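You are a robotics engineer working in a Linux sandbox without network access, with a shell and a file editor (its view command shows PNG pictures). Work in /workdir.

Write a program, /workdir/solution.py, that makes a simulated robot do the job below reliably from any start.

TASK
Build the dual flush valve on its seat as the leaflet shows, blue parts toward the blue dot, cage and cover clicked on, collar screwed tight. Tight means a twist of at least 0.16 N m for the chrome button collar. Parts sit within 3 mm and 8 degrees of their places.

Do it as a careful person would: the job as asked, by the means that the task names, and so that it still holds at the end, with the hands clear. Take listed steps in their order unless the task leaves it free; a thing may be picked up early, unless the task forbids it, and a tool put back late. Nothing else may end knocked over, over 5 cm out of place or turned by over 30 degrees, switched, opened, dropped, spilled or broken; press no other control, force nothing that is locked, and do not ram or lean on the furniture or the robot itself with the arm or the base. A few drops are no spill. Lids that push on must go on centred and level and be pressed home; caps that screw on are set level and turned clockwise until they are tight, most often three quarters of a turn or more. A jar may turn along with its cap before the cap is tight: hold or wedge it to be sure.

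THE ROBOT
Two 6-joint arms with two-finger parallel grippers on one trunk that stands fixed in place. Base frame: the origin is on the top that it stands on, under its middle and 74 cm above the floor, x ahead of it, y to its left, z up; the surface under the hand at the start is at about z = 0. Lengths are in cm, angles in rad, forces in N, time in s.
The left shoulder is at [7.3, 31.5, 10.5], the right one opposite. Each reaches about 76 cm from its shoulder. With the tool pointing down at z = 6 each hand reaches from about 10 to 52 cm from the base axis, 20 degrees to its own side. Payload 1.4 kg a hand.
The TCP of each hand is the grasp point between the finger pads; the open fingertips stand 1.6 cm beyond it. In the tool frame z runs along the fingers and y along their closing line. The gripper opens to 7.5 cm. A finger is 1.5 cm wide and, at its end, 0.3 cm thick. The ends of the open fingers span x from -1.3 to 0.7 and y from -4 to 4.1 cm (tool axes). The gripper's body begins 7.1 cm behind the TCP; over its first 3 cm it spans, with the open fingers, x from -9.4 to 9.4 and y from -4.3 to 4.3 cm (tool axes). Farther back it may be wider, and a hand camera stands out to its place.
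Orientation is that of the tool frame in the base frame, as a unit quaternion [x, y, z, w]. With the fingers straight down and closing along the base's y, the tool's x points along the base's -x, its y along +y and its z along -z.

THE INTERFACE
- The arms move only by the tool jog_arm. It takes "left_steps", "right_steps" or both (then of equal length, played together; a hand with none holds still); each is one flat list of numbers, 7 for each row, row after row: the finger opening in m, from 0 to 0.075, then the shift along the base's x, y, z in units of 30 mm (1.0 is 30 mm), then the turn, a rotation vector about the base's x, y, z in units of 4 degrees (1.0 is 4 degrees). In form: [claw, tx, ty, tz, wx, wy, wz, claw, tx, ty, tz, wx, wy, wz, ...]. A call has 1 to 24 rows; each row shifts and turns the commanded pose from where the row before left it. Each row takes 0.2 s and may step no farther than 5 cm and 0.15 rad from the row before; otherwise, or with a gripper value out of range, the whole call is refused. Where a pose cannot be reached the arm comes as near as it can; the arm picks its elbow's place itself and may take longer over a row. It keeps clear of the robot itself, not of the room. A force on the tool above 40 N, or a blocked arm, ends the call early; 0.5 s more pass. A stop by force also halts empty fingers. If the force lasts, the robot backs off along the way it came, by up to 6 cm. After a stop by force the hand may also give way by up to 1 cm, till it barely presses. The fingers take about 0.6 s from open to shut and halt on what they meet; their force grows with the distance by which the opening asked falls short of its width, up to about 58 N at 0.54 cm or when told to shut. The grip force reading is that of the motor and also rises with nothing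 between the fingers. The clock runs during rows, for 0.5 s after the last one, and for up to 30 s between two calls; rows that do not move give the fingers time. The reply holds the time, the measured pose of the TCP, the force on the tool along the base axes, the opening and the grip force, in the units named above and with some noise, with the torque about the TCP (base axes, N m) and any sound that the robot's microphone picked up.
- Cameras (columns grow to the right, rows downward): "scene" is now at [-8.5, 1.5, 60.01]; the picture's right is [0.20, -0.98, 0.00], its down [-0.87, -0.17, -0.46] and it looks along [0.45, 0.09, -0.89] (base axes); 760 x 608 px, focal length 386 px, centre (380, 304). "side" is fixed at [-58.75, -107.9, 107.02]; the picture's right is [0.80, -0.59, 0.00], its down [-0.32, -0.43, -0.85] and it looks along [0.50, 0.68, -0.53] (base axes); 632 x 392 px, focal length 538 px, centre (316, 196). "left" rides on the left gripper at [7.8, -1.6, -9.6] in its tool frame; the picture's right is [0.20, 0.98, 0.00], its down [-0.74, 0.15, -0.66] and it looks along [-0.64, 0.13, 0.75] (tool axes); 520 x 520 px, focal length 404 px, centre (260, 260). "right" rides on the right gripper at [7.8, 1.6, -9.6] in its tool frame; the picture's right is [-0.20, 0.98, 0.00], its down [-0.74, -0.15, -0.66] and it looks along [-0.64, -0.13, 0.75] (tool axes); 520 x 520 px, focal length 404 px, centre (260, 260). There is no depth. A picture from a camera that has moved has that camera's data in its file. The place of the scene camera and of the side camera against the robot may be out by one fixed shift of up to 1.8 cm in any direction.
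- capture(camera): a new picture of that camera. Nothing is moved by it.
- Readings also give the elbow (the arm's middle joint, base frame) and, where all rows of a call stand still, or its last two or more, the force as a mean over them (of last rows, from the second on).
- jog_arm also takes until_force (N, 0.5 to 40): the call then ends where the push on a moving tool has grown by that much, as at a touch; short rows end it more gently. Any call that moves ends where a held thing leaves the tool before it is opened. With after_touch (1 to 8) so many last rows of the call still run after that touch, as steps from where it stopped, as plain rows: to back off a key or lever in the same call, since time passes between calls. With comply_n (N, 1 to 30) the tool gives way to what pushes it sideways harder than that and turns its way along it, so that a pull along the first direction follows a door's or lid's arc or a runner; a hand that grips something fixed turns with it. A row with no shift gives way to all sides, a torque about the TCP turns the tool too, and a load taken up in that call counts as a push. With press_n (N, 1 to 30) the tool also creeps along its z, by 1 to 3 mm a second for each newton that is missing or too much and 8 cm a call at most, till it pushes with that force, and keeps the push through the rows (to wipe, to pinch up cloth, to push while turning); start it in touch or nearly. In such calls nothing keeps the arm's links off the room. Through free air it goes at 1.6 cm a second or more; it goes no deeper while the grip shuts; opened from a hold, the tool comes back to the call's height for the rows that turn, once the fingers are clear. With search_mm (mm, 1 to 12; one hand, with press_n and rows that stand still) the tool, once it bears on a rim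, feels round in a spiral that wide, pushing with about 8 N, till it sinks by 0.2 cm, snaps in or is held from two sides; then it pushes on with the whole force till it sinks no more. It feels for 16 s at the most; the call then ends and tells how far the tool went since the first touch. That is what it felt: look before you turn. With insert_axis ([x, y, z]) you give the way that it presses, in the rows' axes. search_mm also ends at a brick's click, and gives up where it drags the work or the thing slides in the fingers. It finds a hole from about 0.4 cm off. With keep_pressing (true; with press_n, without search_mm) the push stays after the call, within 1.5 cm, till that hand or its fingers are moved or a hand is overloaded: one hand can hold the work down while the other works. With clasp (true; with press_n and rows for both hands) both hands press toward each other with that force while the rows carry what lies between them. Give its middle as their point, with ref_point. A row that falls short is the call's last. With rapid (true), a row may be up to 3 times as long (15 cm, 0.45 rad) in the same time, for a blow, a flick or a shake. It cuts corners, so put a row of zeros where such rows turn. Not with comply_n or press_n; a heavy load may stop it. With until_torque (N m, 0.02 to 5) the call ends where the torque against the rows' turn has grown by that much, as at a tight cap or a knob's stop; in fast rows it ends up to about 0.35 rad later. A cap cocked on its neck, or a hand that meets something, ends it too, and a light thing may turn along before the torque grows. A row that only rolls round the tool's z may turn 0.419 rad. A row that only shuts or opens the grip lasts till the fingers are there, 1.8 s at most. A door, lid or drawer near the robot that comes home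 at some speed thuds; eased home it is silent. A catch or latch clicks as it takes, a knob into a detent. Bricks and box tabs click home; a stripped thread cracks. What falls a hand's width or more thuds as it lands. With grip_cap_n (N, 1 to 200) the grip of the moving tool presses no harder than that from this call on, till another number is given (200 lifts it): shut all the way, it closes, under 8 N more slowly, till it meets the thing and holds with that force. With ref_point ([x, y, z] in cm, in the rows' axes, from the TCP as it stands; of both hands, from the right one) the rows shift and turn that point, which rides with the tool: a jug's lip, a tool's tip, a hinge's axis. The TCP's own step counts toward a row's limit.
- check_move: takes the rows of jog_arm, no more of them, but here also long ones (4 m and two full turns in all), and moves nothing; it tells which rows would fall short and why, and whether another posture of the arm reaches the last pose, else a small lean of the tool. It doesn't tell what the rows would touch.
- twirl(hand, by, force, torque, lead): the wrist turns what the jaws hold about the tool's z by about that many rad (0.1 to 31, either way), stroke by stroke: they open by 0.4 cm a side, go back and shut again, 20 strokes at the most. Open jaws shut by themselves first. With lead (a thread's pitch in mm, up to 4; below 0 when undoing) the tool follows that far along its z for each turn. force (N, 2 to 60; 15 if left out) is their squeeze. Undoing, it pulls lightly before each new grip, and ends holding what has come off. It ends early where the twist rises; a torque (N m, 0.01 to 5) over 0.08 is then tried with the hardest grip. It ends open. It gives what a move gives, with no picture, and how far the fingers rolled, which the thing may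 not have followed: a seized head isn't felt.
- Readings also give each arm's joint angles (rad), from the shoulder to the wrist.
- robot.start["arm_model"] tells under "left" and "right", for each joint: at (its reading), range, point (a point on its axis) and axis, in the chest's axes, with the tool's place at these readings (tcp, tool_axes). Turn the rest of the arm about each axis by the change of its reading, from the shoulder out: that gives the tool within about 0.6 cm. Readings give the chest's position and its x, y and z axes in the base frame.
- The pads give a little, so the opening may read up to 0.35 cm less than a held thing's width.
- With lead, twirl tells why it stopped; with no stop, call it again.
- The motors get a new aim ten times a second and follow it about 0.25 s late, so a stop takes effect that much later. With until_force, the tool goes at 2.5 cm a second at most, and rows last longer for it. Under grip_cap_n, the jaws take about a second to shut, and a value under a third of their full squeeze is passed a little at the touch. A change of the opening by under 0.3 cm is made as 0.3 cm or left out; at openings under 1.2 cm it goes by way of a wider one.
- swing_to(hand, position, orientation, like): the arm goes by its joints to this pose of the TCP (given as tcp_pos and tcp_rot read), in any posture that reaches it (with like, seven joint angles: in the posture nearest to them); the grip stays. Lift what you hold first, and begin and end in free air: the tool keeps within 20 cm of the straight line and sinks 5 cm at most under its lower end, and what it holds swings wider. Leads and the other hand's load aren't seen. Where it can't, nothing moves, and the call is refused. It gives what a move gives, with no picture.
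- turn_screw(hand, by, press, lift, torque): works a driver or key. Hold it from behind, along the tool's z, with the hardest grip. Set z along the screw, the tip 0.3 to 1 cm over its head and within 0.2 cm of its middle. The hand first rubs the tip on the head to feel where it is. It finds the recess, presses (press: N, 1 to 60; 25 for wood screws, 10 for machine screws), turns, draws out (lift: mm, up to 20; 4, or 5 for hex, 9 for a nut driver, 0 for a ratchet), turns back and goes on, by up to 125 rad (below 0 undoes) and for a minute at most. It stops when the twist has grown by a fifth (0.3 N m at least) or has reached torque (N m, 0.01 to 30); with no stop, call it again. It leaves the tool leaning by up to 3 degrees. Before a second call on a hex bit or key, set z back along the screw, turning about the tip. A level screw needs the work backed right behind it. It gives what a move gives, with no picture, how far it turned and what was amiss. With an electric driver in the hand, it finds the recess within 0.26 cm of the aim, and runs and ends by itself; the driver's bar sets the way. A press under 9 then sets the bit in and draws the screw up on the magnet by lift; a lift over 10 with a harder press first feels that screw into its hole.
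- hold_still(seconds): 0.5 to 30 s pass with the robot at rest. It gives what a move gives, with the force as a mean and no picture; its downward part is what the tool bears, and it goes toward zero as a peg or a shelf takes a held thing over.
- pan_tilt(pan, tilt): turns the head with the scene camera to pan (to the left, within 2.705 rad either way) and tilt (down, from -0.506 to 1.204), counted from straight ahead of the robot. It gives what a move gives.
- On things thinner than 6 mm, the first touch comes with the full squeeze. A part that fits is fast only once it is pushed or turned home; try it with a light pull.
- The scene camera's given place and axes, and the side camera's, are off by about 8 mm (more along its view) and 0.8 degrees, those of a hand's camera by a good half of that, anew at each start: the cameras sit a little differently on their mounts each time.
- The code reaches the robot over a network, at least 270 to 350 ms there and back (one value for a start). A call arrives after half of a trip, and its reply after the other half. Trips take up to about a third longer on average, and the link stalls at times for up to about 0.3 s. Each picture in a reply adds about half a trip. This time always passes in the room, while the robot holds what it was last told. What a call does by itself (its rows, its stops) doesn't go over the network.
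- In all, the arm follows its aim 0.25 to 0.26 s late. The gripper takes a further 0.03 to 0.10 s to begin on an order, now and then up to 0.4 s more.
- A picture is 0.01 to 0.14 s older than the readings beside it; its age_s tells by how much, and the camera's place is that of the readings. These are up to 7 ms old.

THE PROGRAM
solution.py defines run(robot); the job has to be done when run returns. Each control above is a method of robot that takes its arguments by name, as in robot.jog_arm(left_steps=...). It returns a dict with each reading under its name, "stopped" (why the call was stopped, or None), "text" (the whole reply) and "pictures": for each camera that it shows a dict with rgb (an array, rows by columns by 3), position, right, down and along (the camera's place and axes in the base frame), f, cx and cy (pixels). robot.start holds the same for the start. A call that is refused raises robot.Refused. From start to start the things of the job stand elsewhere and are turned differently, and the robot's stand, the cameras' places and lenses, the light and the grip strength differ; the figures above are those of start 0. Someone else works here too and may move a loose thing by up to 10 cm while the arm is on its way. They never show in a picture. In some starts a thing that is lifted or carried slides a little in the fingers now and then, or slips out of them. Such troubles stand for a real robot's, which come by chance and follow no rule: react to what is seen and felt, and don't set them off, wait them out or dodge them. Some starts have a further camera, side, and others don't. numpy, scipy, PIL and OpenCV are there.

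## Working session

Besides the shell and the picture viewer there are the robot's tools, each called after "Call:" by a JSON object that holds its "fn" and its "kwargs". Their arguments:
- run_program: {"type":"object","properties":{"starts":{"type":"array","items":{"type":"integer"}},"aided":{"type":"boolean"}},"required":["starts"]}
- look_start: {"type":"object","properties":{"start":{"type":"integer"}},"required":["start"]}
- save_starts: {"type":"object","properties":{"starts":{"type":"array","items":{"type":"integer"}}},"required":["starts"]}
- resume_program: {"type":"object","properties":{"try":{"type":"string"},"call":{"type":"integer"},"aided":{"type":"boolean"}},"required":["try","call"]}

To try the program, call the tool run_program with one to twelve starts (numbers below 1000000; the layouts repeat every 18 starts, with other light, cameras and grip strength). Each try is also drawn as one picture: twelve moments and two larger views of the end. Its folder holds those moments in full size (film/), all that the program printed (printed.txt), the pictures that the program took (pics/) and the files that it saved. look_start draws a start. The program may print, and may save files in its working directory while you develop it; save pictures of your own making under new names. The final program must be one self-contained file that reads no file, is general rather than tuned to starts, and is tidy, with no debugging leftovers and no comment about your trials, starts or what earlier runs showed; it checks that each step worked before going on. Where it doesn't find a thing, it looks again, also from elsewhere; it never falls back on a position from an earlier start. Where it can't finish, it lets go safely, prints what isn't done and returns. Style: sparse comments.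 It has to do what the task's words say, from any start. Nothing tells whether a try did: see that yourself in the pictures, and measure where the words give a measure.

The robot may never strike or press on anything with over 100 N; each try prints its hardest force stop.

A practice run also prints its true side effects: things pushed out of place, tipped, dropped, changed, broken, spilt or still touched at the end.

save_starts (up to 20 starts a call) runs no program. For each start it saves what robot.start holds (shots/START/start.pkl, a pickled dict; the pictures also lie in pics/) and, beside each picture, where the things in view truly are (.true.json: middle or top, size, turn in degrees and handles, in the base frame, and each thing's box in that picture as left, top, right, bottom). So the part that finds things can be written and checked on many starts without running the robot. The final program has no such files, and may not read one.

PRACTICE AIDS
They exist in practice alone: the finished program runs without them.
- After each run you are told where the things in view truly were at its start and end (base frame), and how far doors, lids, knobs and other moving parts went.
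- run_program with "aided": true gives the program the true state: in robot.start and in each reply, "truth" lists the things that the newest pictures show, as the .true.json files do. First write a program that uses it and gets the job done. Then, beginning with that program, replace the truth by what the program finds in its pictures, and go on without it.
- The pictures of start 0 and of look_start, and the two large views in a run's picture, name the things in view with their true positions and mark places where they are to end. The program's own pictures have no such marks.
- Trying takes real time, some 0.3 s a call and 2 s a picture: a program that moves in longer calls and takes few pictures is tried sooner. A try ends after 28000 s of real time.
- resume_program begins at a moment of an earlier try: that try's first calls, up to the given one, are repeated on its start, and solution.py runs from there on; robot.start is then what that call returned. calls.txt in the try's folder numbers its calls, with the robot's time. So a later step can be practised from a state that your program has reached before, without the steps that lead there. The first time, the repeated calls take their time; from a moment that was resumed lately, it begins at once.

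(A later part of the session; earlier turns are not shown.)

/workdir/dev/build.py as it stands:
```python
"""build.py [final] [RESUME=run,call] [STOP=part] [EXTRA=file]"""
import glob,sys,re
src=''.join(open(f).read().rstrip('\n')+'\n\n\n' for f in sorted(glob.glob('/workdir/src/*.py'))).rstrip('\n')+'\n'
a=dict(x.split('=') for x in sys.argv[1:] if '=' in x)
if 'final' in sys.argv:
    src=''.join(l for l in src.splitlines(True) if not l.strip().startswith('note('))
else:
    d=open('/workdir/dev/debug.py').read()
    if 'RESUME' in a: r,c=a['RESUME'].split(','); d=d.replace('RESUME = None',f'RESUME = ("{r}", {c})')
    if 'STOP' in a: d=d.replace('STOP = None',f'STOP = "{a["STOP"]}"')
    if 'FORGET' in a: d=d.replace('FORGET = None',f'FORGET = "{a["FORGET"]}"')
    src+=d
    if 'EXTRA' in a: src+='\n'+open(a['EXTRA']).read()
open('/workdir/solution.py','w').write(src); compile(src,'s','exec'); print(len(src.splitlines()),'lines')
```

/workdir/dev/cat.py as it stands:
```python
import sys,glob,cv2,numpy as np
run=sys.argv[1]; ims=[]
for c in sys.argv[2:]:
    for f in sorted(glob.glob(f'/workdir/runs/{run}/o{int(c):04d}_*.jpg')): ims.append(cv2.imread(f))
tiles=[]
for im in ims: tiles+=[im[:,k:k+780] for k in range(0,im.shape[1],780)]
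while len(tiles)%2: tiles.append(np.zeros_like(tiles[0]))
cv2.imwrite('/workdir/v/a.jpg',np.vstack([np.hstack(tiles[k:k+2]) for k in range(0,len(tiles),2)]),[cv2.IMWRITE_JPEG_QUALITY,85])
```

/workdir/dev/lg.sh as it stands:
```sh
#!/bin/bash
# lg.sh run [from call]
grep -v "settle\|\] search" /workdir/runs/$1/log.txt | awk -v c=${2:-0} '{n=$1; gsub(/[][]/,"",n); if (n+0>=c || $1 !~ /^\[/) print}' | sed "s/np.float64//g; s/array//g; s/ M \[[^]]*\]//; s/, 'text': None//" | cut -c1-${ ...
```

```bash
cd /workdir && dev/lg.sh 041_start19 0 170 | head -70
```

```text
[489] ===== blue button 580s
[489] plan blue button left cost 2.0+3.1 tilt 45 tcp z 3.03 at [30.08 26.98  0.  ]  []
[492] inspect blue button score 0.38 edges 0.57 93 moved [-2.0 3.8 2.3mm 0.6 -0.3 0.1deg] z 0.24
[495]   reach {} [-0.2 -1.6 -1.0mm -0.2 0.3 -0.3deg] F [-0.6  0.6  0.9] w 4.2
[497]   reach {} [-1.0 -1.7 -1.0mm -0.2 0.3 0.1deg] F [0.4 0.8 0.8] w 4.2
[499]   reach {} [-0.5 -2.1 -0.2mm -0.1 0.2 -0.2deg] F [-0.7  0.   1.5] w 4.2
[500]   gripped {}  F [-0.05  0.32  0.59] w 1.91
[506] held blue button own 0.41/48 base 0.79/39 grip [1.7 0.3 -0.2mm -0.7 1.0 -0.6deg] local [0.9 1.0 1.5mm -0.2 0.4 -0.4deg]
[506]   hover blue button [-2.5 -1.4 8.4mm 0.5 0.7 1.1deg]
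[510] held blue button own 0.43/57 base 0.65/64 grip [-0.4 -0.1 -0.2mm 0.1 -1.7 -0.1deg] local [0.8 0.7 1.9mm -0.2 0.0 0.0deg]
[510]   hover blue button [0.3 -0.2 0.4mm -0.0 -1.4 -0.5deg]
[511]   sink {'rows': 8, 'gone': 1.91} [-0.8 -0.5 -19.1mm -0.5 -0.3 0.2deg] F [ 1.78 -4.55  2.81] w 1.91
[512]   sink {'rows': 2, 'gone': 1.94} [-0.5 -0.1 -19.4mm -0.9 -0.7 0.1deg] F [ 1.04 -3.57  4.05] w 1.91
[512]   sunk {'height': -0.0, 'release': 0.0}  F [ 1.04 -3.57  4.05] w 1.91
[516] placed blue button own 0.54/64 base 0.82/30
[516]   result blue button [-2.3 -1.7 0.8mm 6.3 -0.2 -1.8deg]
[516] ===== green button 613s
[516] plan green button right cost 1.2+4.0 tilt 25 tcp z 3.16 at [ 39.11 -44.86   0.  ]  []
[518] inspect green button score 0.83 edges 0.83 105 moved [-0.4 -4.4 1.6mm -0.4 -0.2 -0.8deg] z 0.16
[521]   reach {} [0.4 0.6 0.7mm -0.0 -0.2 0.2deg] F [-1.   0.3  0.4] w 6.3
[522]   gripped {}  F [ 0.25 -0.32  0.58] w 4.04
[531] held green button own 0.74/92 0.54/15 base 0.56/54 0.63/77 grip [1.3 -0.3 0.0mm 0.3 1.6 -0.2deg] local [1.3 0.1 -0.2mm 0.4 -0.0 -0.1deg]
[531]   hover green button [1.3 4.2 -2.8mm -2.0 -0.2 -0.0deg]
[535] held green button own 0.74/94 0.57/14 base 0.59/53 0.64/77 grip [-0.1 -0.0 0.1mm 0.1 -0.1 -0.0deg] local [1.2 0.4 -0.2mm 0.5 0.1 0.0deg]
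[535]   hover green button [0.9 -0.6 0.6mm 0.2 -0.1 -0.1deg]
[536]   sink {'rows': 4, 'gone': 1.16} [-0.1 0.2 -11.6mm -0.1 0.1 -0.1deg] F [3.21 1.2  2.16] w 4.0
[539] held green button own 0.71/90 0.56/13 base 0.59/56 0.65/77 grip [-0.1 -0.3 0.4mm -1.6 -0.9 -5.2deg] local [1.2 0.0 0.5mm 0.4 0.1 -0.1deg]
[539]   hover green button [1.1 -0.1 20.4mm 1.3 -1.3 5.5deg]
[542] held green button own 0.73/92 0.51/12 base 0.59/55 0.63/77 grip [0.3 0.4 -0.4mm -1.1 0.0 -1.0deg] local [1.1 0.0 0.6mm 0.5 0.0 -0.1deg]
[542]   hover green button [-0.1 0.3 20.7mm 1.4 -0.6 6.8deg]
[543]   sink {'rows': 8, 'gone': 1.53} [0.3 0.7 -15.3mm 0.4 -0.7 0.0deg] F [3.08 0.93 3.12] w 4.0
[544]   sink {'rows': 3, 'gone': 1.56} [0.6 0.5 -15.6mm 0.4 -0.9 -0.1deg] F [1.9  0.26 4.48] w 4.0
[545]   sink {'rows': 4, 'gone': 0.2} [0.0 0.8 -2.0mm 0.6 -0.4 -0.8deg] F [-1.48 -1.85  7.01] w 4.0
[545]   sunk {'height': 0.31, 'release': 0.0}  F [-1.48 -1.85  7.01] w 4.0
[550] placed green button own 0.62/71 0.57/20 base 0.63/77
[550]   result green button [-0.2 0.5 0.0mm -1.7 1.1 0.9deg]
[552] placed blue button own 0.88/63 0.53/19 base 0.63/77
[552]   result blue button [0.2 0.7 -0.6mm -0.4 0.6 5.2deg]
[556] end 685s
```

```bash
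cd /workdir && python3 dev/build.py && cat > dev/sum.sh <<'EOF'
#!/bin/bash
# sum.sh run-prefix : troubles, odd results and timing
for d in /workdir/runs/$1*; do echo "== $(basename $d) $(tail -1 $d/log.txt)"; grep "TROUBLE\|REPLY\|Error" $d/log.txt | grep -v "heard: snap'\]" | cut -c1-170 | head -${2:-14}
awk '/sunk/{n++} /result/{r++} /set down/{s++} /hover/{h++} END{print "   sunk",n,"results",r,"setdowns",s,"hovers",h}' $d/log.txt; grep "result.*button" $d/log.txt | tail -2; done
EOF
chmod +x dev/sum.sh
```

```text
2238 lines
```

Call:
{"fn": "run_program", "kwargs": {"starts": [20,22,24,21,25,26]}}

```text
start 20: the program ran to its end; ended at 1374 s after 544 calls; force stops 0; side effects: none; picture: runs/042_start20/film.png
truly, at the start (base frame, cm): red valve washer middle [21.7, -11.9, 0.5], turned -60.0 degrees; grey lift tube middle [40.4, 26.6, 3.9], turned 131.0 degrees; blue float middle [34.4, 18.3, 2.1], turned -161.0 degrees; green float middle [47.6, -25.3, 1.3], turned -23.0 degrees; blue dotted button middle [25.2, 11.6, 1.1], turned 111.0 degrees; green dotted button middle [47.7, -9.5, 1.1], turned -178.0 degrees; valve cage middle [20.4, -43.2, 3.1], turned 108.0 degrees; grey valve cover middle [44.8, 13.5, 1.2], turned 109.0 degrees; chrome button collar middle [36.2, -19.9, 1.7], turned 6.0 degrees; valve leaflet middle [61.8, -4.5, 13.3], turned -91.0 degrees
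truly, at the end (base frame, cm): red valve washer middle [33.3, -3.2, 2.9], turned -22.0 degrees; grey lift tube middle [33.2, -3.2, 6.7], turned 88.0 degrees; blue float middle [33.3, 1.8, 7.5], turned 132.0 degrees; green float middle [33.2, -8.2, 6.7], turned 56.0 degrees; blue dotted button middle [33.3, -2.1, 15.8], turned 90.0 degrees; green dotted button middle [33.2, -4.1, 15.8], turned -90.0 degrees; valve cage middle [33.3, -3.2, 7.6], turned -90.0 degrees; grey valve cover middle [33.3, -3.2, 12.4], turned 90.0 degrees; chrome button collar middle [33.3, -3.2, 13.8], turned 40.0 degrees
Trying again: the jaws did not close on the washer
The valve is built.

start 22: the program ran to its end; ended at 787 s after 352 calls; force stops 0; side effects: none; picture: runs/042_start22/film.png
truly, at the start (base frame, cm): red valve washer middle [39.4, 15.2, 0.5], turned 16.0 degrees; grey lift tube middle [29.4, 29.9, 3.9], turned -75.0 degrees; blue float middle [36.9, 40.2, 2.1], turned 165.0 degrees; green float middle [37.9, -1.2, 1.3], turned -19.0 degrees; blue push rod middle [22.3, -14.6, 2.5], turned -90.0 degrees; blue dotted button middle [12.0, 20.7, 1.1], turned 13.0 degrees; green push rod middle [22.3, -18.8, 2.5], turned -90.0 degrees; green dotted button middle [14.7, -9.5, 1.1], turned 165.0 degrees; valve cage middle [33.3, -11.9, 3.1], turned -107.0 degrees; grey valve cover middle [9.9, 11.2, 1.2], turned -170.0 degrees; chrome button collar middle [28.6, -31.1, 1.7], turned 123.0 degrees; valve leaflet middle [56.7, -2.0, 13.3], turned -87.0 degrees
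truly, at the end (base frame, cm): red valve washer middle [28.3, 6.8, 2.9], turned 64.0 degrees; grey lift tube middle [28.3, 6.8, 6.7], turned -119.0 degrees; blue float middle [28.3, 11.8, 7.6], turned 104.0 degrees; green float middle [37.9, -1.2, 1.3], turned -19.0 degrees; blue push rod middle [22.3, -14.6, 2.5], turned -90.0 degrees; blue dotted button middle [12.0, 20.7, 1.1], turned 13.0 degrees; green push rod middle [22.3, -18.8, 2.5], turned -90.0 degrees; green dotted button middle [14.7, -9.5, 1.1], turned 165.0 degrees; valve cage middle [28.3, 6.8, 7.7], turned -90.0 degrees; grey valve cover middle [9.9, 11.2, 1.2], turned -170.0 degrees; chrome button collar middle [28.6, -31.1, 1.7], turned 123.0 degrees
Trying again: the left arm stopped short (out of reach)
While freeing the left hand: the left arm cannot reach that far
While freeing the left hand: the left arm cannot reach that far
While freeing the left hand: the left arm cannot reach that far
While freeing the right hand: the right arm stopped short (stopped in row 1 (left hand): the held thing left the tool; the commanded pose is now the measured one)
Trying again: the blue float is not where it was seen
While freeing the left hand: the left arm cannot reach that far
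While freeing the left hand: the left arm cannot reach that far
While freeing the left hand: the left arm cannot reach that far
Trying again: the blue float is not where it was seen
Trying again: the blue float is not where it was seen
Trying again: the blue float was not found
Trying again: the blue float is not where it was seen
Trying again: the blue float is not where it was seen
Trying again: the blue float is not where it was seen
Stopped: gave up on the blue float. Not fitted: blue float, green float, cover, blue push rod, green push rod, collar, blue button, green button.

start 24: the program ran to its end; ended at 697 s after 300 calls; force stops 0; side effects: none; picture: runs/042_start24/film.png
truly, at the start (base frame, cm): red valve washer middle [29.0, 48.7, 0.5], turned 17.0 degrees; grey lift tube middle [16.5, 39.5, 3.9], turned 96.0 degrees; blue float middle [16.4, 18.9, 2.1], turned -40.0 degrees; green float middle [15.0, 13.1, 1.3], turned 179.0 degrees; blue dotted button middle [27.1, 42.1, 1.1], turned -93.0 degrees; green dotted button middle [10.8, 2.0, 1.1], turned 45.0 degrees; valve cage middle [15.8, -9.4, 3.1], turned 9.0 degrees; grey valve cover middle [48.0, 48.5, 1.2], turned -54.0 degrees; chrome button collar middle [41.8, -0.8, 1.7], turned 97.0 degrees
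truly, at the end (base frame, cm): red valve washer middle [33.3, 21.8, 2.9], turned -43.0 degrees; grey lift tube middle [33.3, 21.7, 6.7], turned 7.0 degrees; blue float middle [33.3, 26.8, 7.5], turned 129.0 degrees; green float middle [33.4, 16.8, 6.7], turned 149.0 degrees; blue push rod middle [27.3, 0.4, 2.5], turned -90.0 degrees; blue dotted button middle [27.1, 42.1, 1.1], turned -93.0 degrees; green push rod middle [27.3, -3.8, 2.5], turned -90.0 degrees; green dotted button middle [10.8, 2.0, 1.1], turned 45.0 degrees; valve cage middle [33.3, 21.8, 7.6], turned -90.0 degrees; grey valve cover middle [33.3, 21.8, 12.4], turned -90.0 degrees; chrome button collar middle [41.8, -0.8, 1.7], turned 97.0 degrees; grey nozzle strip middle [24.8, -85.9, 0.8], turned -90.0 degrees
Trying again: the left hand was held up on its way in
Trying again: the blue push rod is not where it was seen
Trying again: no grasp brings the blue push rod to its place
Trying again: no grasp brings the blue push rod to its place
Trying again: no grasp brings the blue push rod to its place
Trying again: no grasp brings the blue push rod to its place
Trying again: no grasp brings the blue push rod to its place
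Trying again: no grasp brings the blue push rod to its place
Trying again: no grasp brings the blue push rod to its place
Stopped: gave up on the blue push rod. Not fitted: blue push rod, green push rod, collar, blue button, green button.

start 21: the program ran to its end; ended at 1396 s after 574 calls; force stops 0; side effects: none; picture: runs/042_start21/film.png
truly, at the start (base frame, cm): red valve washer middle [13.4, 19.7, 0.5], turned -130.0 degrees; grey lift tube middle [25.7, 31.4, 3.9], turned 112.0 degrees; blue float middle [20.4, 1.0, 2.1], turned -127.0 degrees; green float middle [47.5, -8.8, 1.3], turned -42.0 degrees; blue push rod middle [27.3, -29.6, 2.5], turned -90.0 degrees; blue dotted button middle [24.8, 9.3, 1.1], turned 151.0 degrees; green push rod middle [27.3, -33.8, 2.5], turned -90.0 degrees; green dotted button middle [20.8, -15.8, 1.1], turned -101.0 degrees; valve cage middle [42.5, -26.6, 3.1], turned -13.0 degrees; grey valve cover middle [41.0, 22.2, 1.2], turned -38.0 degrees; chrome button collar middle [50.4, -42.7, 1.7], turned -139.0 degrees; valve leaflet middle [63.0, -6.9, 13.3], turned -90.0 degrees
truly, at the end (base frame, cm): red valve washer middle [33.3, -8.2, 2.9], turned -172.0 degrees; grey lift tube middle [33.2, -8.2, 6.7], turned 21.0 degrees; blue float middle [33.2, -3.2, 7.5], turned -132.0 degrees; green float middle [33.4, -13.2, 6.7], turned 4.0 degrees; blue dotted button middle [33.3, -7.1, 15.8], turned 92.0 degrees; green dotted button middle [33.8, -9.1, 17.0], turned -88.0 degrees; valve cage middle [33.3, -8.2, 7.6], turned -90.0 degrees; grey valve cover middle [33.3, -8.2, 12.4], turned -90.0 degrees; chrome button collar middle [33.3, -8.2, 13.8], turned -92.0 degrees
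Trying again: the cage is not where it was seen
Trying again: no clear way for the right arm
Trying again: the green button is not on the valve
Trying again: no grasp brings the green button to its place
Trying again: no grasp brings the green button to its place
Trying again: no grasp brings the green button to its place
Trying again: no grasp brings the green button to its place
Trying again: no grasp brings the green button to its place
Trying again: no grasp brings the green button to its place
Trying again: no grasp brings the green button to its place
Stopped: gave up on the green button. Not fitted: green button.

start 25: the program ran to its end; ended at 1941 s after 824 calls; force stops 0; side effects: none; picture: runs/042_start25/film.png
truly, at the start (base frame, cm): red valve washer middle [24.5, 34.1, 0.5], turned 163.0 degrees; grey lift tube middle [34.7, -13.6, 3.9], turned 76.0 degrees; blue float middle [25.7, 25.2, 2.1], turned -71.0 degrees; green float middle [26.3, 15.7, 1.3], turned 54.0 degrees; blue push rod middle [27.3, -19.6, 2.5], turned -90.0 degrees; blue dotted button middle [14.6, 5.7, 1.1], turned -5.0 degrees; green push rod middle [27.3, -23.8, 2.5], turned -90.0 degrees; green dotted button middle [17.0, -15.7, 1.1], turned 88.0 degrees; valve cage middle [14.9, -5.0, 3.1], turned -78.0 degrees; grey valve cover middle [47.1, 30.4, 1.2], turned 129.0 degrees; chrome button collar middle [48.5, -31.5, 1.7], turned -122.0 degrees; valve leaflet middle [59.7, -0.4, 13.3], turned -95.0 degrees
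truly, at the end (base frame, cm): red valve washer middle [33.3, 1.8, 2.9], turned 104.0 degrees; grey lift tube middle [33.3, 1.8, 6.7], turned 95.0 degrees; blue float middle [33.3, 6.8, 7.5], turned -148.0 degrees; green float middle [33.3, -3.2, 6.7], turned 68.0 degrees; blue push rod middle [33.3, 2.9, 14.0], turned -57.0 degrees; blue dotted button middle [33.3, 1.7, 16.4], turned 75.0 degrees; green dotted button middle [33.4, -19.0, 1.1], turned -90.0 degrees; valve cage middle [33.3, 1.8, 7.6], turned -90.0 degrees; grey valve cover middle [33.3, 1.8, 12.4], turned 90.0 degrees; chrome button collar middle [33.3, 1.8, 13.8], turned -93.0 degrees
Trying again: the right arm stopped short (the green button slipped out)
Trying again: the green button does not go into its place
Trying again: the green button does not go into its place
Trying again: the blue button does not sit right
Trying again: the blue button is not on the valve
Trying again: no grasp brings the blue button to its place
Trying again: no grasp brings the blue button to its place
Trying again: no grasp brings the blue button to its place
Trying again: no grasp brings the blue button to its place
Trying again: no grasp brings the blue button to its place
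Trying again: no grasp brings the blue button to its place
Trying again: no grasp brings the blue button to its place
Stopped: gave up on the blue button. Not fitted: blue button.

start 26: the program ran to its end; ended at 286 s after 125 calls; force stops 0; side effects: none; picture: runs/042_start26/film.png
truly, at the start (base frame, cm): red valve washer middle [20.6, 13.1, 0.5], turned -35.0 degrees; grey lift tube middle [39.8, 38.2, 3.9], turned -156.0 degrees; blue float middle [13.0, 49.7, 2.1], turned 101.0 degrees; green float middle [22.6, 3.4, 1.3], turned -87.0 degrees; blue dotted button middle [37.8, 46.9, 1.1], turned -41.0 degrees; green dotted button middle [52.3, -16.3, 1.1], turned 88.0 degrees; valve cage middle [34.3, -10.7, 3.1], turned -104.0 degrees; grey valve cover middle [21.1, 32.2, 1.2], turned 14.0 degrees; chrome button collar middle [36.8, -25.2, 1.7], turned 139.0 degrees; valve leaflet middle [54.7, 10.2, 13.3], turned -85.0 degrees
truly, at the end (base frame, cm): red valve washer middle [33.3, 11.8, 2.9], turned -16.0 degrees; grey lift tube middle [33.2, 11.8, 6.7], turned 165.0 degrees; blue float middle [13.0, 49.7, 2.1], turned 101.0 degrees; green float middle [22.6, 3.4, 1.3], turned -87.0 degrees; blue dotted button middle [37.8, 46.9, 1.1], turned -41.0 degrees; green dotted button middle [52.3, -16.3, 1.1], turned 88.0 degrees; valve cage middle [34.3, -10.7, 3.1], turned -104.0 degrees; grey valve cover middle [21.1, 32.2, 1.2], turned 14.0 degrees; chrome button collar middle [36.8, -25.2, 1.7], turned 139.0 degrees
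Trying again: no grasp brings the cage to its place
Trying again: no grasp brings the cage to its place
Trying again: no grasp brings the cage to its place
Trying again: no grasp brings the cage to its place
Trying again: no grasp brings the cage to its place
Trying again: no grasp brings the cage to its place
Trying again: no grasp brings the cage to its place
Trying again: no grasp brings the cage to its place
Stopped: gave up on the cage. Not fitted: cage, blue float, green float, cover, blue push rod, green push rod, collar, blue button, green button.
```

```bash
cd /workdir; dev/sum.sh 042
```

```text
== 042_start20 [544] end 897s
[56] TROUBLE the jaws did not close on the washer
[327]    REPLY stopped in row 4 (right hand): it sank and bears again, or is held from two sides; the commanded pose is now the measured one ['the right tool went since t
[533]    REPLY stopped in row 4 (right hand): it sank and bears again, or is held from two sides; the commanded pose is now the measured one ['the right tool went since t
   sunk 11 results 12 setdowns 3 hovers 31
[538]   result green button [-1.2 1.0 0.2mm -4.5 -2.9 0.9deg]
[540]   result blue button [-0.2 0.4 -0.1mm 0.4 1.5 1.1deg]
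== 042_start21 [574] end 894s
[128] TROUBLE the cage is not where it was seen
[192] TROUBLE no clear way for the right arm
[318]    REPLY stopped in row 4 (right hand): it sank and bears again, or is held from two sides; the commanded pose is now the measured one ['the right tool went since t
[542]    REPLY stopped in row 4 (right hand): it sank and bears again, or is held from two sides; the commanded pose is now the measured one ['the right tool went since t
[547] TROUBLE the green button is not on the valve
[560] TROUBLE no grasp brings the green button to its place
[562] TROUBLE no grasp brings the green button to its place
[564] TROUBLE no grasp brings the green button to its place
[566] TROUBLE no grasp brings the green button to its place
[568] TROUBLE no grasp brings the green button to its place
[570] TROUBLE no grasp brings the green button to its place
[572] TROUBLE no grasp brings the green button to its place
   sunk 12 results 11 setdowns 1 hovers 39
[500]   result blue button [0.3 -2.1 0.1mm 4.5 -0.1 0.4deg]
[547]   result green button [1.5 -0.0 0.2mm -3.8 2.9 0.9deg]
== 042_start22 [352] end 439s
[186]    REPLY None ['left hand out of reach, approached as far as the arm can: row 1 (row 1: joint 4 at its end (1 is at the shoulder); short by 2.0 cm and 0.035 rad)', 
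[186] TROUBLE the left arm stopped short (out of reach)
[186] TROUBLE the left arm cannot reach that far
[186] TROUBLE the left arm cannot reach that far
[186] TROUBLE the left arm cannot reach that far
[187]    REPLY stopped in row 1 (left hand): the held thing left the tool; the commanded pose is now the measured one ['stopped in row 1 (left hand): the held thing left 
[187] TROUBLE the right arm stopped short (stopped in row 1 (left hand): the held thing left the tool; the commanded pose is now the measured one)
[192] TROUBLE the blue float is not where it was seen
[192] TROUBLE the left arm cannot reach that far
[192] TROUBLE the left arm cannot reach that far
[192] TROUBLE the left arm cannot reach that far
[206] TROUBLE the blue float is not where it was seen
[218] TROUBLE the blue float is not where it was seen
[277] TROUBLE the blue float was not found
   sunk 3 results 3 setdowns 2 hovers 11
== 042_start24 [300] end 423s
[119] TROUBLE the left hand was held up on its way in
[253] TROUBLE the blue push rod is not where it was seen
[283] TROUBLE no grasp brings the blue push rod to its place
[285] TROUBLE no grasp brings the blue push rod to its place
[287] TROUBLE no grasp brings the blue push rod to its place
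[289] TROUBLE no grasp brings the blue push rod to its place
[291] TROUBLE no grasp brings the blue push rod to its place
[293] TROUBLE no grasp brings the blue push rod to its place
[295] TROUBLE no grasp brings the blue push rod to its place
   sunk 6 results 6 setdowns 1 hovers 15
== 042_start25 [824] end 1310s
[260]    REPLY stopped in row 4 (left hand): it sank and bears again, or is held from two sides; the commanded pose is now the measured one ['the left tool went since the
[497]    REPLY stopped in row 13 (right hand): the held thing left the tool; the commanded pose is now the measured one ['stopped in row 13 (right hand): the held thing l
[497] TROUBLE the right arm stopped short (the green button slipped out)
[603] TROUBLE the green button does not go into its place
[688]    REPLY stopped in row 4 (left hand): it sank and bears again, or is held from two sides; the commanded pose is now the measured one ['the left tool went since the
[690] TROUBLE the green button does not go into its place
[740] TROUBLE the blue button does not sit right
[799]    REPLY None ['heard: thud']
[802] TROUBLE the blue button is not on the valve
[810] TROUBLE no grasp brings the blue button to its place
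[812] TROUBLE no grasp brings the blue button to its place
[814] TROUBLE no grasp brings the blue button to its place
[816] TROUBLE no grasp brings the blue button to its place
[818] TROUBLE no grasp brings the blue button to its place
   sunk 19 results 13 setdowns 4 hovers 78
[740]   result blue button [2.3 -1.3 0.9mm 4.0 4.6 -4.4deg]
[802]   result blue button [-0.6 0.2 -2.5mm 2.7 -0.5 1.1deg]
== 042_start26 [125] end 195s
[104] TROUBLE no grasp brings the cage to its place
[107] TROUBLE no grasp brings the cage to its place
[109] TROUBLE no grasp brings the cage to its place
[111] TROUBLE no grasp brings the cage to its place
[113] TROUBLE no grasp brings the cage to its place
[115] TROUBLE no grasp brings the cage to its place
[117] TROUBLE no grasp brings the cage to its place
[119] TROUBLE no grasp brings the cage to its place
   sunk 2 results 2 setdowns  hovers 5
```

```bash
cd /workdir && dev/lg.sh 042_start22 150 200 | grep -v "hover" | head -24; echo; dev/lg.sh 042_start24 248 200 | head -12;  grep "found" runs/042_start24/log.txt | head -1 | cut -c1-500; grep "search" runs/042_start24/log.txt | cut -c1-200 | head -20
```

```text
[150]   pressed {'force': 32} [-2.8 4.8 -7.7mm 1.8 1.6 -0.2deg] F [ 0.26 -2.37 21.19] w 5.37
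[151]    REPLY None ['heard: snap']
[151]   pressed {'force': 37} [-2.9 4.4 -9.1mm 1.8 1.6 -0.2deg] F [ 3.22 -4.21 26.03] w 5.37
[156] placed cage own 0.61/210 0.70/257 base 0.82/54 0.74/234
[156]   result cage [-0.1 0.0 0.3mm -0.0 -0.1 -0.0deg]
[156] ===== blue float 244s
[156] plan blue float left cost 0.1+0.6 tilt 15 tcp z 4.01 at [36.36 40.69 -0.  ]  []
[158] inspect blue float score 0.71 edges 0.66 138 moved [-1.7 4.9 2.6mm 0.8 -0.1 0.0deg] z 0.26
[161]   reach {} [-0.5 -1.0 0.7mm -0.1 0.0 0.0deg] F [ 1.  -0.2  0.7] w 5.76
[162]   gripped {}  F [-0.64 -0.22  0.36] w 3.42
[168] held blue float own 0.09/116 0.15/52 base 0.43/207 0.70/301 grip [0.5 -0.8 1.8mm 1.3 0.0 -0.3deg] local [0.4 -0.1 -0.7mm -0.1 0.1 -0.0deg]
[182] held blue float own 0.05/122 0.07/57 base 0.07/196 0.69/301 grip [-1.1 -1.7 3.2mm -0.3 1.1 0.1deg] local [-3.1 -3.4 -4.9mm -0.2 -0.8 0.3deg]
[186]    REPLY None ['left hand out of reach, approached as far as the arm can: row 1 (row 1: joint 4 at its end (1 is at the shoulder); short by 2.0 cm and 0.035 rad)', 'heard: pop']
[186] TROUBLE the left arm stopped short (out of reach)
[186] TROUBLE the left arm cannot reach that far
[186] TROUBLE the left arm cannot reach that far
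[186] TROUBLE the left arm cannot reach that far
[187]    REPLY stopped in row 1 (left hand): the held thing left the tool; the commanded pose is now the measured one ['stopped in row 1 (left hand): the held thing left the tool; the commanded pose i
[187] TROUBLE the right arm stopped short (stopped in row 1 (left hand): the held thing left the tool; the commanded pose is now the measured one)
[188] plan blue float left cost 0.7+0.6 tilt 25 tcp z 2.77 at [28.51 11.78 13.63]  []
[190] inspect blue float score 0.38 edges 0.36 38 moved [37.0 -26.8 -134.7mm -0.2 1.8 -0.0deg] z 0.15
[190] plan blue float left cost 1.3+1.7 tilt -15 tcp z 3.98 at [32.21  9.11  0.15]  []
[192] inspect blue float score 0.09 edges 0.02 59 moved [-69.9 48.5 -1.3mm 0.1 0.2 -0.0deg] z 0.03
[192] TROUBLE the blue float is not where it was seen

[249] placed cover own 0.60/383 0.61/128 base 0.55/158 0.64/143
[249]   result cover [-0.2 0.2 0.6mm -0.3 -0.9 0.2deg]
[249] ===== blue push rod 377s
[249] plan blue push rod left cost 0.3+0.4 tilt 15 tcp z 3.81 at [26.81  0.36  0.6 ]  []
[253] inspect blue push rod score 0.31 edges 0.49 31 moved [0.7 -1.8 0.2mm 0.6 -0.0 0.0deg] z 0.37
[253] TROUBLE the blue push rod is not where it was seen
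[283] TROUBLE no grasp brings the blue push rod to its place
[285] TROUBLE no grasp brings the blue push rod to its place
[287] TROUBLE no grasp brings the blue push rod to its place
[289] TROUBLE no grasp brings the blue push rod to its place
[291] TROUBLE no grasp brings the blue push rod to its place
[293] TROUBLE no grasp brings the blue push rod to its place
[44] found {'leaflet': [63.7, 19.2], 'seat': [32.8, 21.9], 'rod stand': [26.9, -1.8], 'nest': [35.4, 37.1], 'washer': [28.5, 49.0], 'lift tube': [15.9, 39.7], 'cage': [15.2, -9.4], 'blue float': [15.8, 18.9], 'green float': [14.4, 13.1], 'cover': [47.7, 48.9], 'blue push rod': [26.8, 0.4], 'green push rod': [26.8, -3.8], 'collar': [41.3, -0.7], 'blue button': [26.5, 42.3], 'green button': [10.2, 2.0]}
[4] search {'low': {}}
[39] search {'low': {'rod stand': 0.51, 'lift tube': 0.26, 'cage': 0.49, 'blue button': 0.54}}
[41] search {'low': {'rod stand': 0.51, 'lift tube': 0.27, 'cage': 0.51, 'blue button': 0.54}}
[43] search {'low': {'rod stand': 0.51, 'cage': 0.51}}
[259] search {'low': {'blue push rod': 0.0}}
[261] search {'low': {'blue push rod': 0.0}}
[263] search {'low': {'blue push rod': 0.0}}
[267] search {'low': {'blue push rod': 0.0}}
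[269] search {'low': {'blue push rod': 0.0}}
[275] search {'low': {'blue push rod': 0.0}}
[277] search {'low': {'blue push rod': 0.0}}
[279] search {'low': {'blue push rod': 0.29}}
[281] search {'low': {'blue push rod': 0.29}}
[283] search {'low': {'blue push rod': 0.31}}
```

```bash
cd /workdir && grep -n "^\[1[678]" runs/042_start22/log.txt | grep "settle\|hover" | cut -c1-210 | head -22; python3 dev/cat.py 042_start22 168 182; cp v/a.jpg v/b.jpg;  python3 dev/cat.py 042_start24 253; python3 -c "
import cv2,numpy as np
cv2.imwrite('/workdir/v/a.jpg',cv2.resize(np.vstack([cv2.imread('/workdir/v/b.jpg'),cv2.imread('/workdir/v/a.jpg')]),None,fx=.75,fy=.75,interpolation=cv2.INTER_AREA))"
```

```text
93:[168]   hover blue float [9.8 -4.5 9.4mm -2.2 -1.7 -0.0deg]
94:[169]   settle {'q': array([-10.4, -16.7, -19. , -15.6,  -2.4, -15.8]), 'run_up': array([ 12., -12.,  28., -24.,  12.,  12.])} [8.7 -3.3 10.1mm -1.9 -2.4 -0.3deg] F [1.2 0.2 7.1] M [ 0.01  0.03 -0.01] w 3.24
95:[170]   settle {'q': array([ -3.9, -20. , -14. , -20.8,   5.4,  -8.6]), 'run_up': array([ 12., -12.,  28., -24.,  12.,  12.])} [8.4 -3.6 9.8mm -1.7 -2.8 -0.2deg] F [ 2.4 -0.1 10. ] M [ 0.03  0.08 -0.03] w 3.
96:[171]   settle {'q': array([ -1.8, -14.9, -17.8, -17. ,   6.7,  -4.4]), 'run_up': array([ 12., -12.,  28., -24.,  12.,  12.])} [7.9 -3.8 9.3mm -1.5 -2.5 -0.1deg] F [ 1.9  0.7 11.5] M [0.05 0.12 0.  ] w 3.24
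97:[172]   settle {'q': array([ -6.8, -11.3, -17.2, -19.5,  -2.4,  -8.2]), 'run_up': array([ 12., -12.,  28., -24.,  12.,  12.])} [8.4 -4.7 8.2mm -1.8 -2.2 -0.1deg] F [ 2.3 -0.2 14.1] M [ 0.04  0.08 -0.03] w 3.
98:[173]   settle {'q': array([ -2.9,  -4.8, -14.2, -28.1,  -0.9,  -1.8]), 'run_up': array([ 12., -12.,  28., -24.,  12.,  12.])} [9.1 -6.6 5.9mm -1.8 -2.1 0.1deg] F [ 2.6 -1.7 15.5] M [0.09 0.09 0.01] w 3.27
99:[174]   settle {'q': array([ -0.7, -13. ,  -5.6, -32.8,   0.7,  -3.6]), 'run_up': array([ 12., -12.,  28., -24.,  12.,  12.])} [8.3 -6.2 5.9mm -1.8 -2.4 -0.2deg] F [ 3.6 -0.3 16. ] M [ 0.05  0.07 -0.01] w 3.
100:[175]   settle {'q': array([ -1.3,  -7.2,  -1.7, -37.7,   2.7,  -7.9]), 'run_up': array([ 12., -12.,  28., -24.,  12.,  12.])} [9.4 -6.2 3.4mm -1.6 -2.3 -0.3deg] F [ 3.3 -1.1 18.5] M [ 0.01  0.07 -0.03] w 3
101:[176]   settle {'q': array([ -1.8,  -0.4,   0.5, -36.8,   3.6,  -6.6]), 'run_up': array([ 12., -12.,  28., -24.,  12.,  12.])} [9.1 -5.6 0.9mm -1.2 -1.9 -0.2deg] F [ 4.  -1.6 18.6] M [0.06 0.04 0.01] w 3.36
102:[177]   settle {'q': array([  1.9,  -6.2,   7.8, -40.5,   5.6,  -8.6]), 'run_up': array([ 12., -12.,  28., -24.,  12.,  12.])} [8.2 -5.6 0.6mm -1.2 -2.1 -0.5deg] F [ 4.1 -1.5 20.7] M [ 0.01 -0.03 -0.06] w 3
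103:[178]   settle {'q': array([ -3.3,  -7.2,  10.3, -41.9,  -0.5,  -3. ]), 'run_up': array([ 12., -12.,  28., -24.,  12.,  12.])} [7.9 -5.2 0.2mm -1.4 -1.7 0.0deg] F [ 6.4 -2.  21.5] M [ 0.   -0.05 -0.03] w 3.
104:[179]   settle {'q': array([ -2.1,  -2.3,   4.9, -32.6,  -0.4,  -9.9]), 'run_up': array([ 12., -12.,  28., -24.,  12.,  12.])} [7.1 -4.7 0.1mm -1.1 -1.5 -0.4deg] F [ 5.1 -1.4 21.5] M [-0.05 -0.08 -0.01] w 3
105:[180]   settle {'q': array([  7.7, -20.2,  25.7, -51.1,  14.3,   8.1]), 'run_up': array([ 12., -12.,  28., -24.,  12.,  12.])} [6.2 -4.5 -0.3mm -1.1 -2.4 0.2deg] F [ 4.8 -1.1 21.9] M [-0.03 -0.18  0.  ] w 3
107:[182]   hover blue float [7.4 -3.0 1.0mm 0.1 -1.8 0.0deg]
108:[183]   settle {'q': array([  0.6,   1.8,   2.1, -26.1,  12.4, -10. ]), 'run_up': array([ 12., -12.,  28., -24.,  12.,  12.])} [7.5 -2.6 -0.3mm -0.3 -1.6 -0.4deg] F [ 6.5 -1.2 23.4] M [-0.03 -0.17 -0.08] w 
109:[184]   settle {'q': array([  3.7,  -2.3,  13.5, -32.5,  17.9,  -3.4]), 'run_up': array([ 12., -12.,  28., -24.,  12.,  12.])} [6.6 -1.7 -2.2mm 0.0 -1.6 -0.2deg] F [ 5.6 -1.4 23.1] M [-0.05 -0.19 -0.02] w 3
110:[185]   settle {'q': array([  8.7,  26.3,  80.9, -35.2,  33.3,   8.4]), 'run_up': array([ 12., -12.,  28., -24.,  12.,  12.])} [-5.1 10.0 -27.7mm 4.1 2.1 0.3deg] F [10.6 -3.1  5.7] M [ 0.   -0.15  0.07] w 3
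```

View /workdir/v/a.jpg

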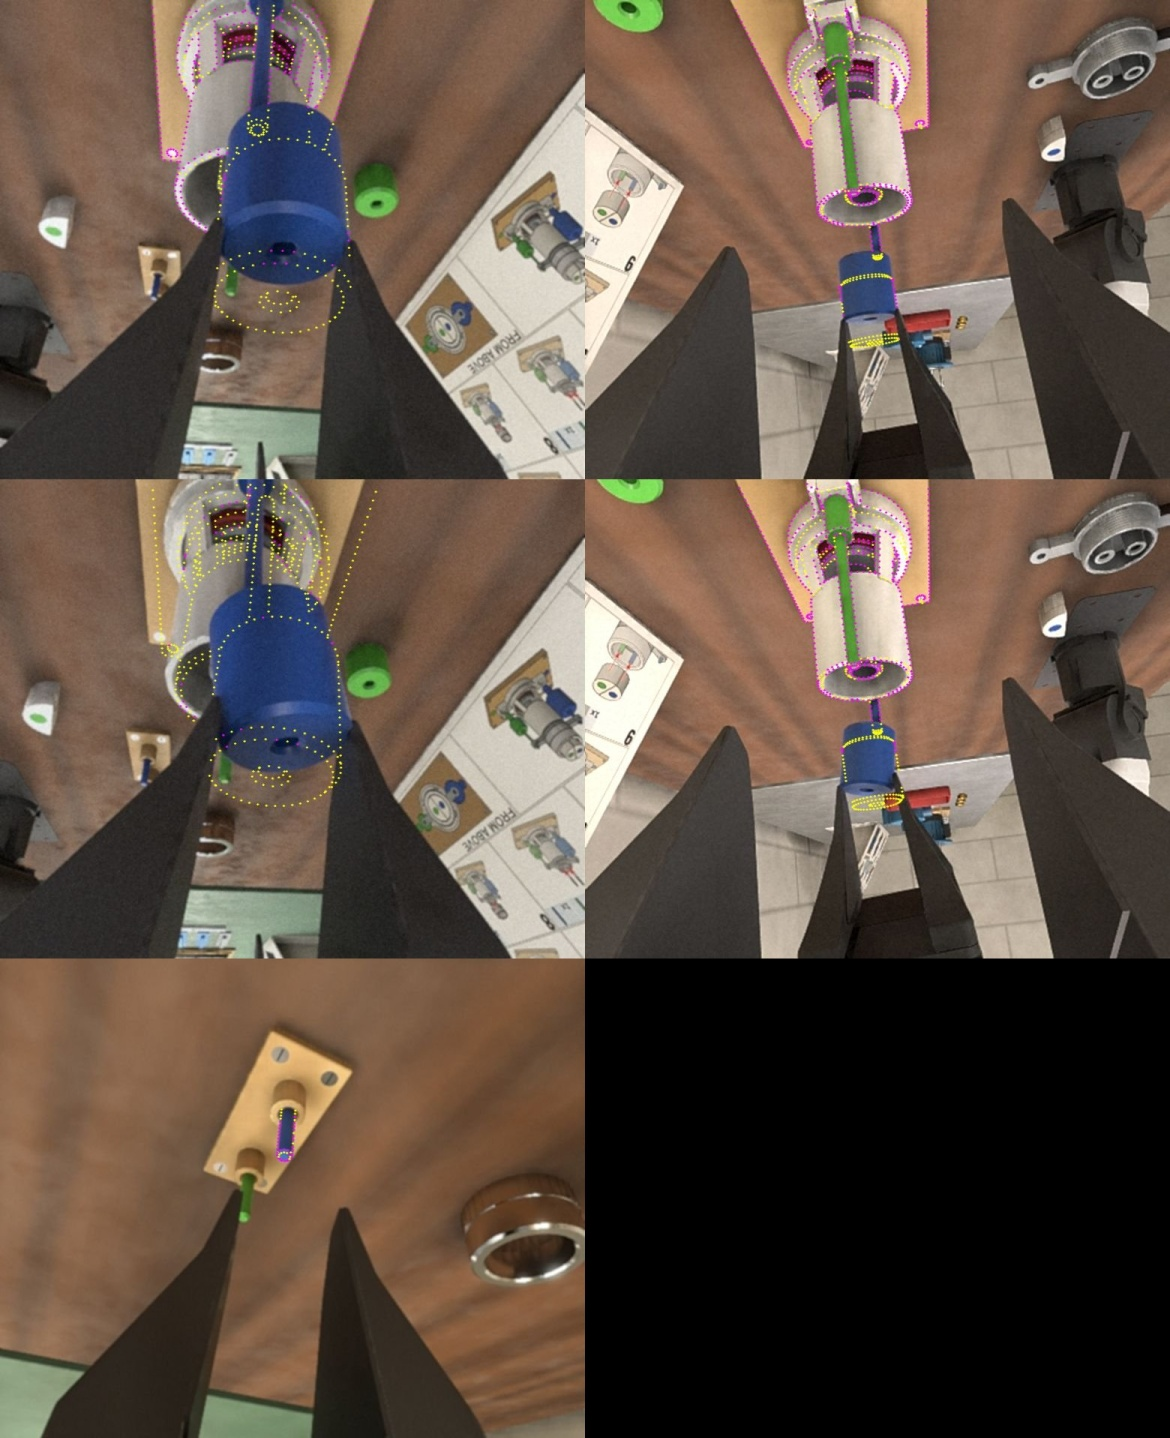

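```bash
cd /workdir && dev/lg.sh 042_start21 500 170 | head -32; echo; dev/lg.sh 042_start25 490 170 | grep -v "held" | head -60
```

```text
[500] placed blue button own 0.64/76 0.73/31 base 0.78/103 0.59/46
[500]   result blue button [0.3 -2.1 0.1mm 4.5 -0.1 0.4deg]
[500] ===== green button 805s
[500] plan green button right cost 1.3+1.6 tilt 25 tcp z 3.16 at [ 20.34 -15.11   0.  ]  []
[502] inspect green button score 0.82 edges 0.83 108 moved [-1.4 0.5 0.4mm 0.1 0.3 1.8deg] z 0.04
[505]   reach {} [-0.2 -0.5 0.2mm 0.1 0.0 0.1deg] F [ 1.  -0.1  1.3] w 6.29
[506]   gripped {}  F [ 0.17 -0.18  0.96] w 4.03
[511] held green button own 0.73/92 0.64/21 base 0.56/47 0.68/72 grip [1.3 0.0 0.7mm -0.1 1.7 0.3deg] local [2.0 -1.5 -0.2mm 0.8 0.0 0.0deg]
[511]   hover green button [-0.8 6.6 -0.7mm -1.9 0.4 -0.2deg]
[514] held green button own 0.74/93 0.68/21 base 0.54/64 0.67/72 grip [0.1 0.0 -0.1mm -0.0 0.0 0.0deg] local [1.8 -0.9 0.6mm 0.7 -0.1 0.0deg]
[514]   hover green button [-0.1 -0.6 -1.5mm -0.0 0.7 0.2deg]
[515]   sink {'rows': 4, 'gone': 1.1} [0.0 0.6 -11.0mm 0.2 0.0 -0.1deg] F [3.26 1.27 2.4 ] w 4.03
[518] held green button own 0.74/91 0.73/18 base 0.59/62 0.67/72 grip [0.0 0.0 -0.1mm -0.1 0.0 -0.1deg] local [1.8 -0.8 0.1mm 0.9 0.0 0.2deg]
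[518]   hover green button [0.3 -0.4 19.9mm 0.4 0.3 0.3deg]
[519]   sink {'rows': 8, 'gone': 0.77} [2.9 2.9 -7.6mm 0.5 -0.7 -0.1deg] F [1.85 0.02 3.66] w 4.03
[520]   sink {'rows': 4, 'gone': 0.67} [-0.5 0.1 -6.7mm 0.9 -0.8 -1.5deg] F [ 0.08 -0.78  7.25] w 4.03
[520]   sunk {'height': 0.56, 'release': 0.0}  F [ 0.08 -0.78  7.25] w 4.03
[524] held green button own 0.66/96 0.52/22 base 0.39/20 0.66/73 grip [4.2 0.3 -3.8mm 0.4 17.7 0.8deg] local [2.1 -2.4 1.6mm 1.3 0.4 0.2deg]
[524]   hover green button [6.8 6.7 2.8mm -16.0 -2.1 -2.7deg]
[529] held green button own 0.51/92 0.56/27 base 0.36/11 0.66/73 grip [-0.1 -0.1 0.1mm 0.2 -0.2 0.2deg] local [2.4 -2.4 1.0mm 1.4 0.3 0.2deg]
[529]   hover green button [-0.2 0.8 0.5mm 0.3 0.3 -0.5deg]
[530]   sink {'rows': 4, 'gone': 1.02} [-0.6 0.3 -10.2mm 0.1 -0.1 0.0deg] F [ 3.23 -0.03  1.94] w 4.03
[533] held green button own 0.53/88 0.65/26 base 0.33/13 0.65/73 grip [-0.2 -0.1 0.3mm 0.3 -0.0 0.2deg] local [2.2 -1.8 0.0mm 1.0 0.3 -0.1deg]
[533]   hover green button [-0.9 0.7 21.5mm 0.8 0.1 -0.4deg]
[536] held green button own 0.53/89 0.59/26 base 0.35/11 0.66/73 grip [-0.3 0.0 0.4mm 0.0 -0.1 0.2deg] local [3.1 -2.3 -0.2mm 0.8 0.1 -0.6deg]
[536]   hover green button [-0.6 1.0 21.9mm 1.3 0.6 -0.1deg]
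[539] held green button own 0.52/89 0.59/27 base 0.49/13 0.66/73 grip [0.2 0.1 -0.3mm -0.1 0.1 -0.1deg] local [3.1 -3.2 0.2mm 1.0 0.1 -0.3deg]
[539]   hover green button [0.7 0.7 21.5mm 0.9 0.5 -0.3deg]
[541]   sink {'rows': 9, 'gone': 1.02} [-1.8 -0.1 -10.2mm 0.7 -0.7 0.1deg] F [2.79 0.66 3.48] w 4.03
[542]    REPLY stopped in row 4 (right hand): it sank and bears again, or is held from two sides; the commanded pose is now the measured one ['the right tool went since t
[542]   sink {'rows': 4, 'gone': 0.95} [-0.1 0.3 -9.5mm 1.1 -1.0 0.3deg] F [ 1.61 -0.22  5.1 ] w 4.03
[542]   sunk {'height': 0.18, 'release': 0.0}  F [ 1.61 -0.22  5.1 ] w 4.03

[491] inspect green button score 0.83 edges 0.87 67 moved [-2.2 -2.8 4.6mm 0.1 0.1 0.1deg] z 0.47
[494]   reach {} [0.2 -0.1 -0.3mm -0.0 0.4 -0.0deg] F [-0.6  0.2  1.1] w 6.34
[495]   gripped {}  F [-0.45 -0.28  1.08] w 3.93
[497] TROUBLE the right arm stopped short (the green button slipped out)
[503] plan green button right cost 0.2+7.8 tilt 5 tcp z 2.57 at [ 16.39 -14.06   0.  ]  [(([19., -7.]), (1.0))]
[507] inspect green button score 0.68 edges 0.80 86 moved [-2.9 -1.5 1.5mm 0.2 0.7 -5.3deg] z 0.16
[510]   reach {} [-0.2 0.0 -1.7mm -0.6 -0.4 0.5deg] F [ 1.1 -0.5  0.9] w 4.2
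[512]   reach {} [0.1 0.1 1.0mm -0.5 -0.3 0.3deg] F [0.7 0.4 1.2] w 4.2
[513]   gripped {}  F [ 0.66 -0.08  0.52] w 1.92
[519]   sink {'rows': 9, 'gone': 1.35} [0.9 0.4 -13.5mm 0.0 0.0 -0.1deg] F [-0.05  0.01  1.32] w 1.92
[519]   set down {} [-0.4 -1.8 0.7mm -0.7 0.4 -0.0deg] F [-0.05  0.01  1.32] w 1.92
[522] plan green button left cost 1.2+1.6 tilt 25 tcp z 3.16 at [19.44 -7.57  0.  ]  []
[527] inspect green button score 0.77 edges 0.91 91 moved [1.3 1.2 0.4mm -0.3 -0.3 -0.4deg] z 0.05
[530]   reach {} [2.0 2.3 0.5mm 0.2 -0.2 0.3deg] F [-0.1 -0.6  0.9] w 6.31
[531]   gripped {}  F [-0.57  0.51  1.01] w 4.0
[537]   hover green button [1.9 2.6 -0.5mm -0.1 -0.1 -1.1deg]
[541]   hover green button [0.8 2.1 -3.2mm 0.3 0.6 0.1deg]
[545]   hover green button [0.6 0.1 -1.1mm -0.1 0.0 -0.2deg]
[546]   sink {'rows': 4, 'gone': 1.23} [-0.8 -0.8 -12.3mm 0.1 0.2 -0.1deg] F [ 3.51 -2.44  2.85] w 4.0
[549]   hover green button [1.7 -4.2 20.5mm -0.1 -0.4 0.3deg]
[552]   hover green button [0.1 -1.3 20.9mm 0.2 -0.2 0.5deg]
[555]   hover green button [-1.6 0.6 20.6mm 0.5 -0.1 0.7deg]
[557]   sink {'rows': 8, 'gone': 1.34} [2.2 -2.3 -13.3mm -0.3 -0.3 -0.0deg] F [ 1.81 -1.9   2.89] w 4.0
[558]   sink {'rows': 4, 'gone': 0.12} [-1.2 -1.6 -1.2mm -0.8 -0.0 0.6deg] F [-2.18  2.19  7.32] w 4.0
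[558]   sunk {'height': 0.61, 'release': 0.0}  F [-2.18  2.19  7.32] w 4.0
[562]   hover green button [8.3 -2.5 9.2mm -1.3 -1.2 0.5deg]
[566]   hover green button [0.5 1.0 0.1mm 0.5 0.5 -0.0deg]
[567]   sink {'rows': 4, 'gone': 1.23} [0.1 -0.4 -12.3mm 0.2 0.2 -0.0deg] F [ 3.71 -2.53  2.69] w 4.0
[570]   hover green button [0.7 -3.6 23.8mm 0.6 0.2 0.9deg]
[573]   hover green button [1.7 -0.6 21.7mm 1.1 0.4 1.5deg]
[576]   hover green button [-0.1 1.2 21.4mm 1.3 0.4 1.9deg]
[578]   sink {'rows': 9, 'gone': 0.34} [0.8 -4.0 -3.3mm -1.0 -0.7 -0.0deg] F [ 2.18 -1.9   4.23] w 4.0
[579]   sink {'rows': 4, 'gone': 0.47} [2.3 1.4 -4.7mm -6.4 -2.1 -0.8deg] F [-0.63 -2.14  6.93] w 4.0
[579]   sunk {'height': 1.33, 'release': 0.0}  F [-0.63 -2.14  6.93] w 4.0
[583]   hover green button [-3.7 20.6 10.7mm -7.3 -2.3 0.2deg]
[588]   hover green button [1.6 1.7 -2.2mm 0.1 0.3 -0.4deg]
[591]   hover green button [0.1 0.2 -2.5mm 0.2 0.3 -0.1deg]
[592]   sink {'rows': 3, 'gone': 0.73} [-0.3 -0.6 -7.3mm 0.2 0.2 -0.0deg] F [ 3.58 -2.46  2.25] w 4.0
[595]   hover green button [0.9 -2.0 21.3mm 0.6 -0.1 0.2deg]
[598]   hover green button [-0.4 -0.4 20.8mm 0.7 -0.3 0.3deg]
[599]   sink {'rows': 8, 'gone': 1.35} [1.5 -0.7 -13.5mm -0.7 -0.9 0.0deg] F [ 2.87 -2.87  3.15] w 4.0
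[600]   sink {'rows': 4, 'gone': 1.39} [1.4 -0.6 -13.9mm -1.1 -1.2 -0.0deg] F [ 1.68 -2.    4.58] w 4.0
[601]   sink {'rows': 4, 'gone': 0.15} [0.1 -0.3 -1.5mm -1.2 0.1 0.2deg] F [-1.92  1.76  7.06] w 4.0
[601]   sunk {'height': 0.54, 'release': 0.0}  F [-1.92  1.76  7.06] w 4.0
[603] TROUBLE the green button does not go into its place
[610]   sink {'rows': 9, 'gone': 1.13} [2.9 1.0 -11.3mm 0.3 -0.7 0.0deg] F [-0.16 -0.23  2.66] w 4.0
[610]   set down {} [2.7 2.5 2.3mm 0.1 -0.1 0.2deg] F [-0.16 -0.23  2.66] w 4.0
[614] plan green button left cost 1.2+1.6 tilt 25 tcp z 3.16 at [35.25 39.66  0.  ]  []
[616] inspect green button score 0.85 edges 0.91 93 moved [0.3 0.2 2.5mm 0.7 -0.3 -0.8deg] z 0.25
[619]   reach {} [-0.9 0.9 -0.1mm 0.0 0.1 -0.1deg] F [-0.1  1.6  1.3] w 6.31
[620]   gripped {}  F [-0.74  0.4   0.19] w 4.02
[626]   hover green button [0.9 6.6 0.1mm 0.3 -0.5 0.2deg]
[630]   hover green button [-0.1 0.4 0.2mm -0.2 0.4 -0.7deg]
[631]   sink {'rows': 4, 'gone': 1.33} [0.1 -0.5 -13.3mm 0.2 0.4 -0.1deg] F [ 4.03 -2.72  2.56] w 4.02
[634]   hover green button [2.0 -2.1 19.2mm 0.1 0.4 0.1deg]
[637]   hover green button [1.8 -1.5 19.5mm 0.1 0.2 0.5deg]
[640]   hover green button [0.2 -0.4 21.4mm -0.0 -0.1 0.4deg]
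[641]   sink {'rows': 9, 'gone': 1.02} [-0.2 0.1 -10.2mm -0.7 -0.8 0.1deg] F [ 2.96 -2.25  3.4 ] w 4.02
[642]   sink {'rows': 4, 'gone': 0.56} [2.2 -2.7 -5.5mm -2.8 -1.4 -0.1deg] F [-0.66  1.02  6.89] w 4.02
[642]   sunk {'height': 0.56, 'release': 0.0}  F [-0.66  1.02  6.89] w 4.02
```

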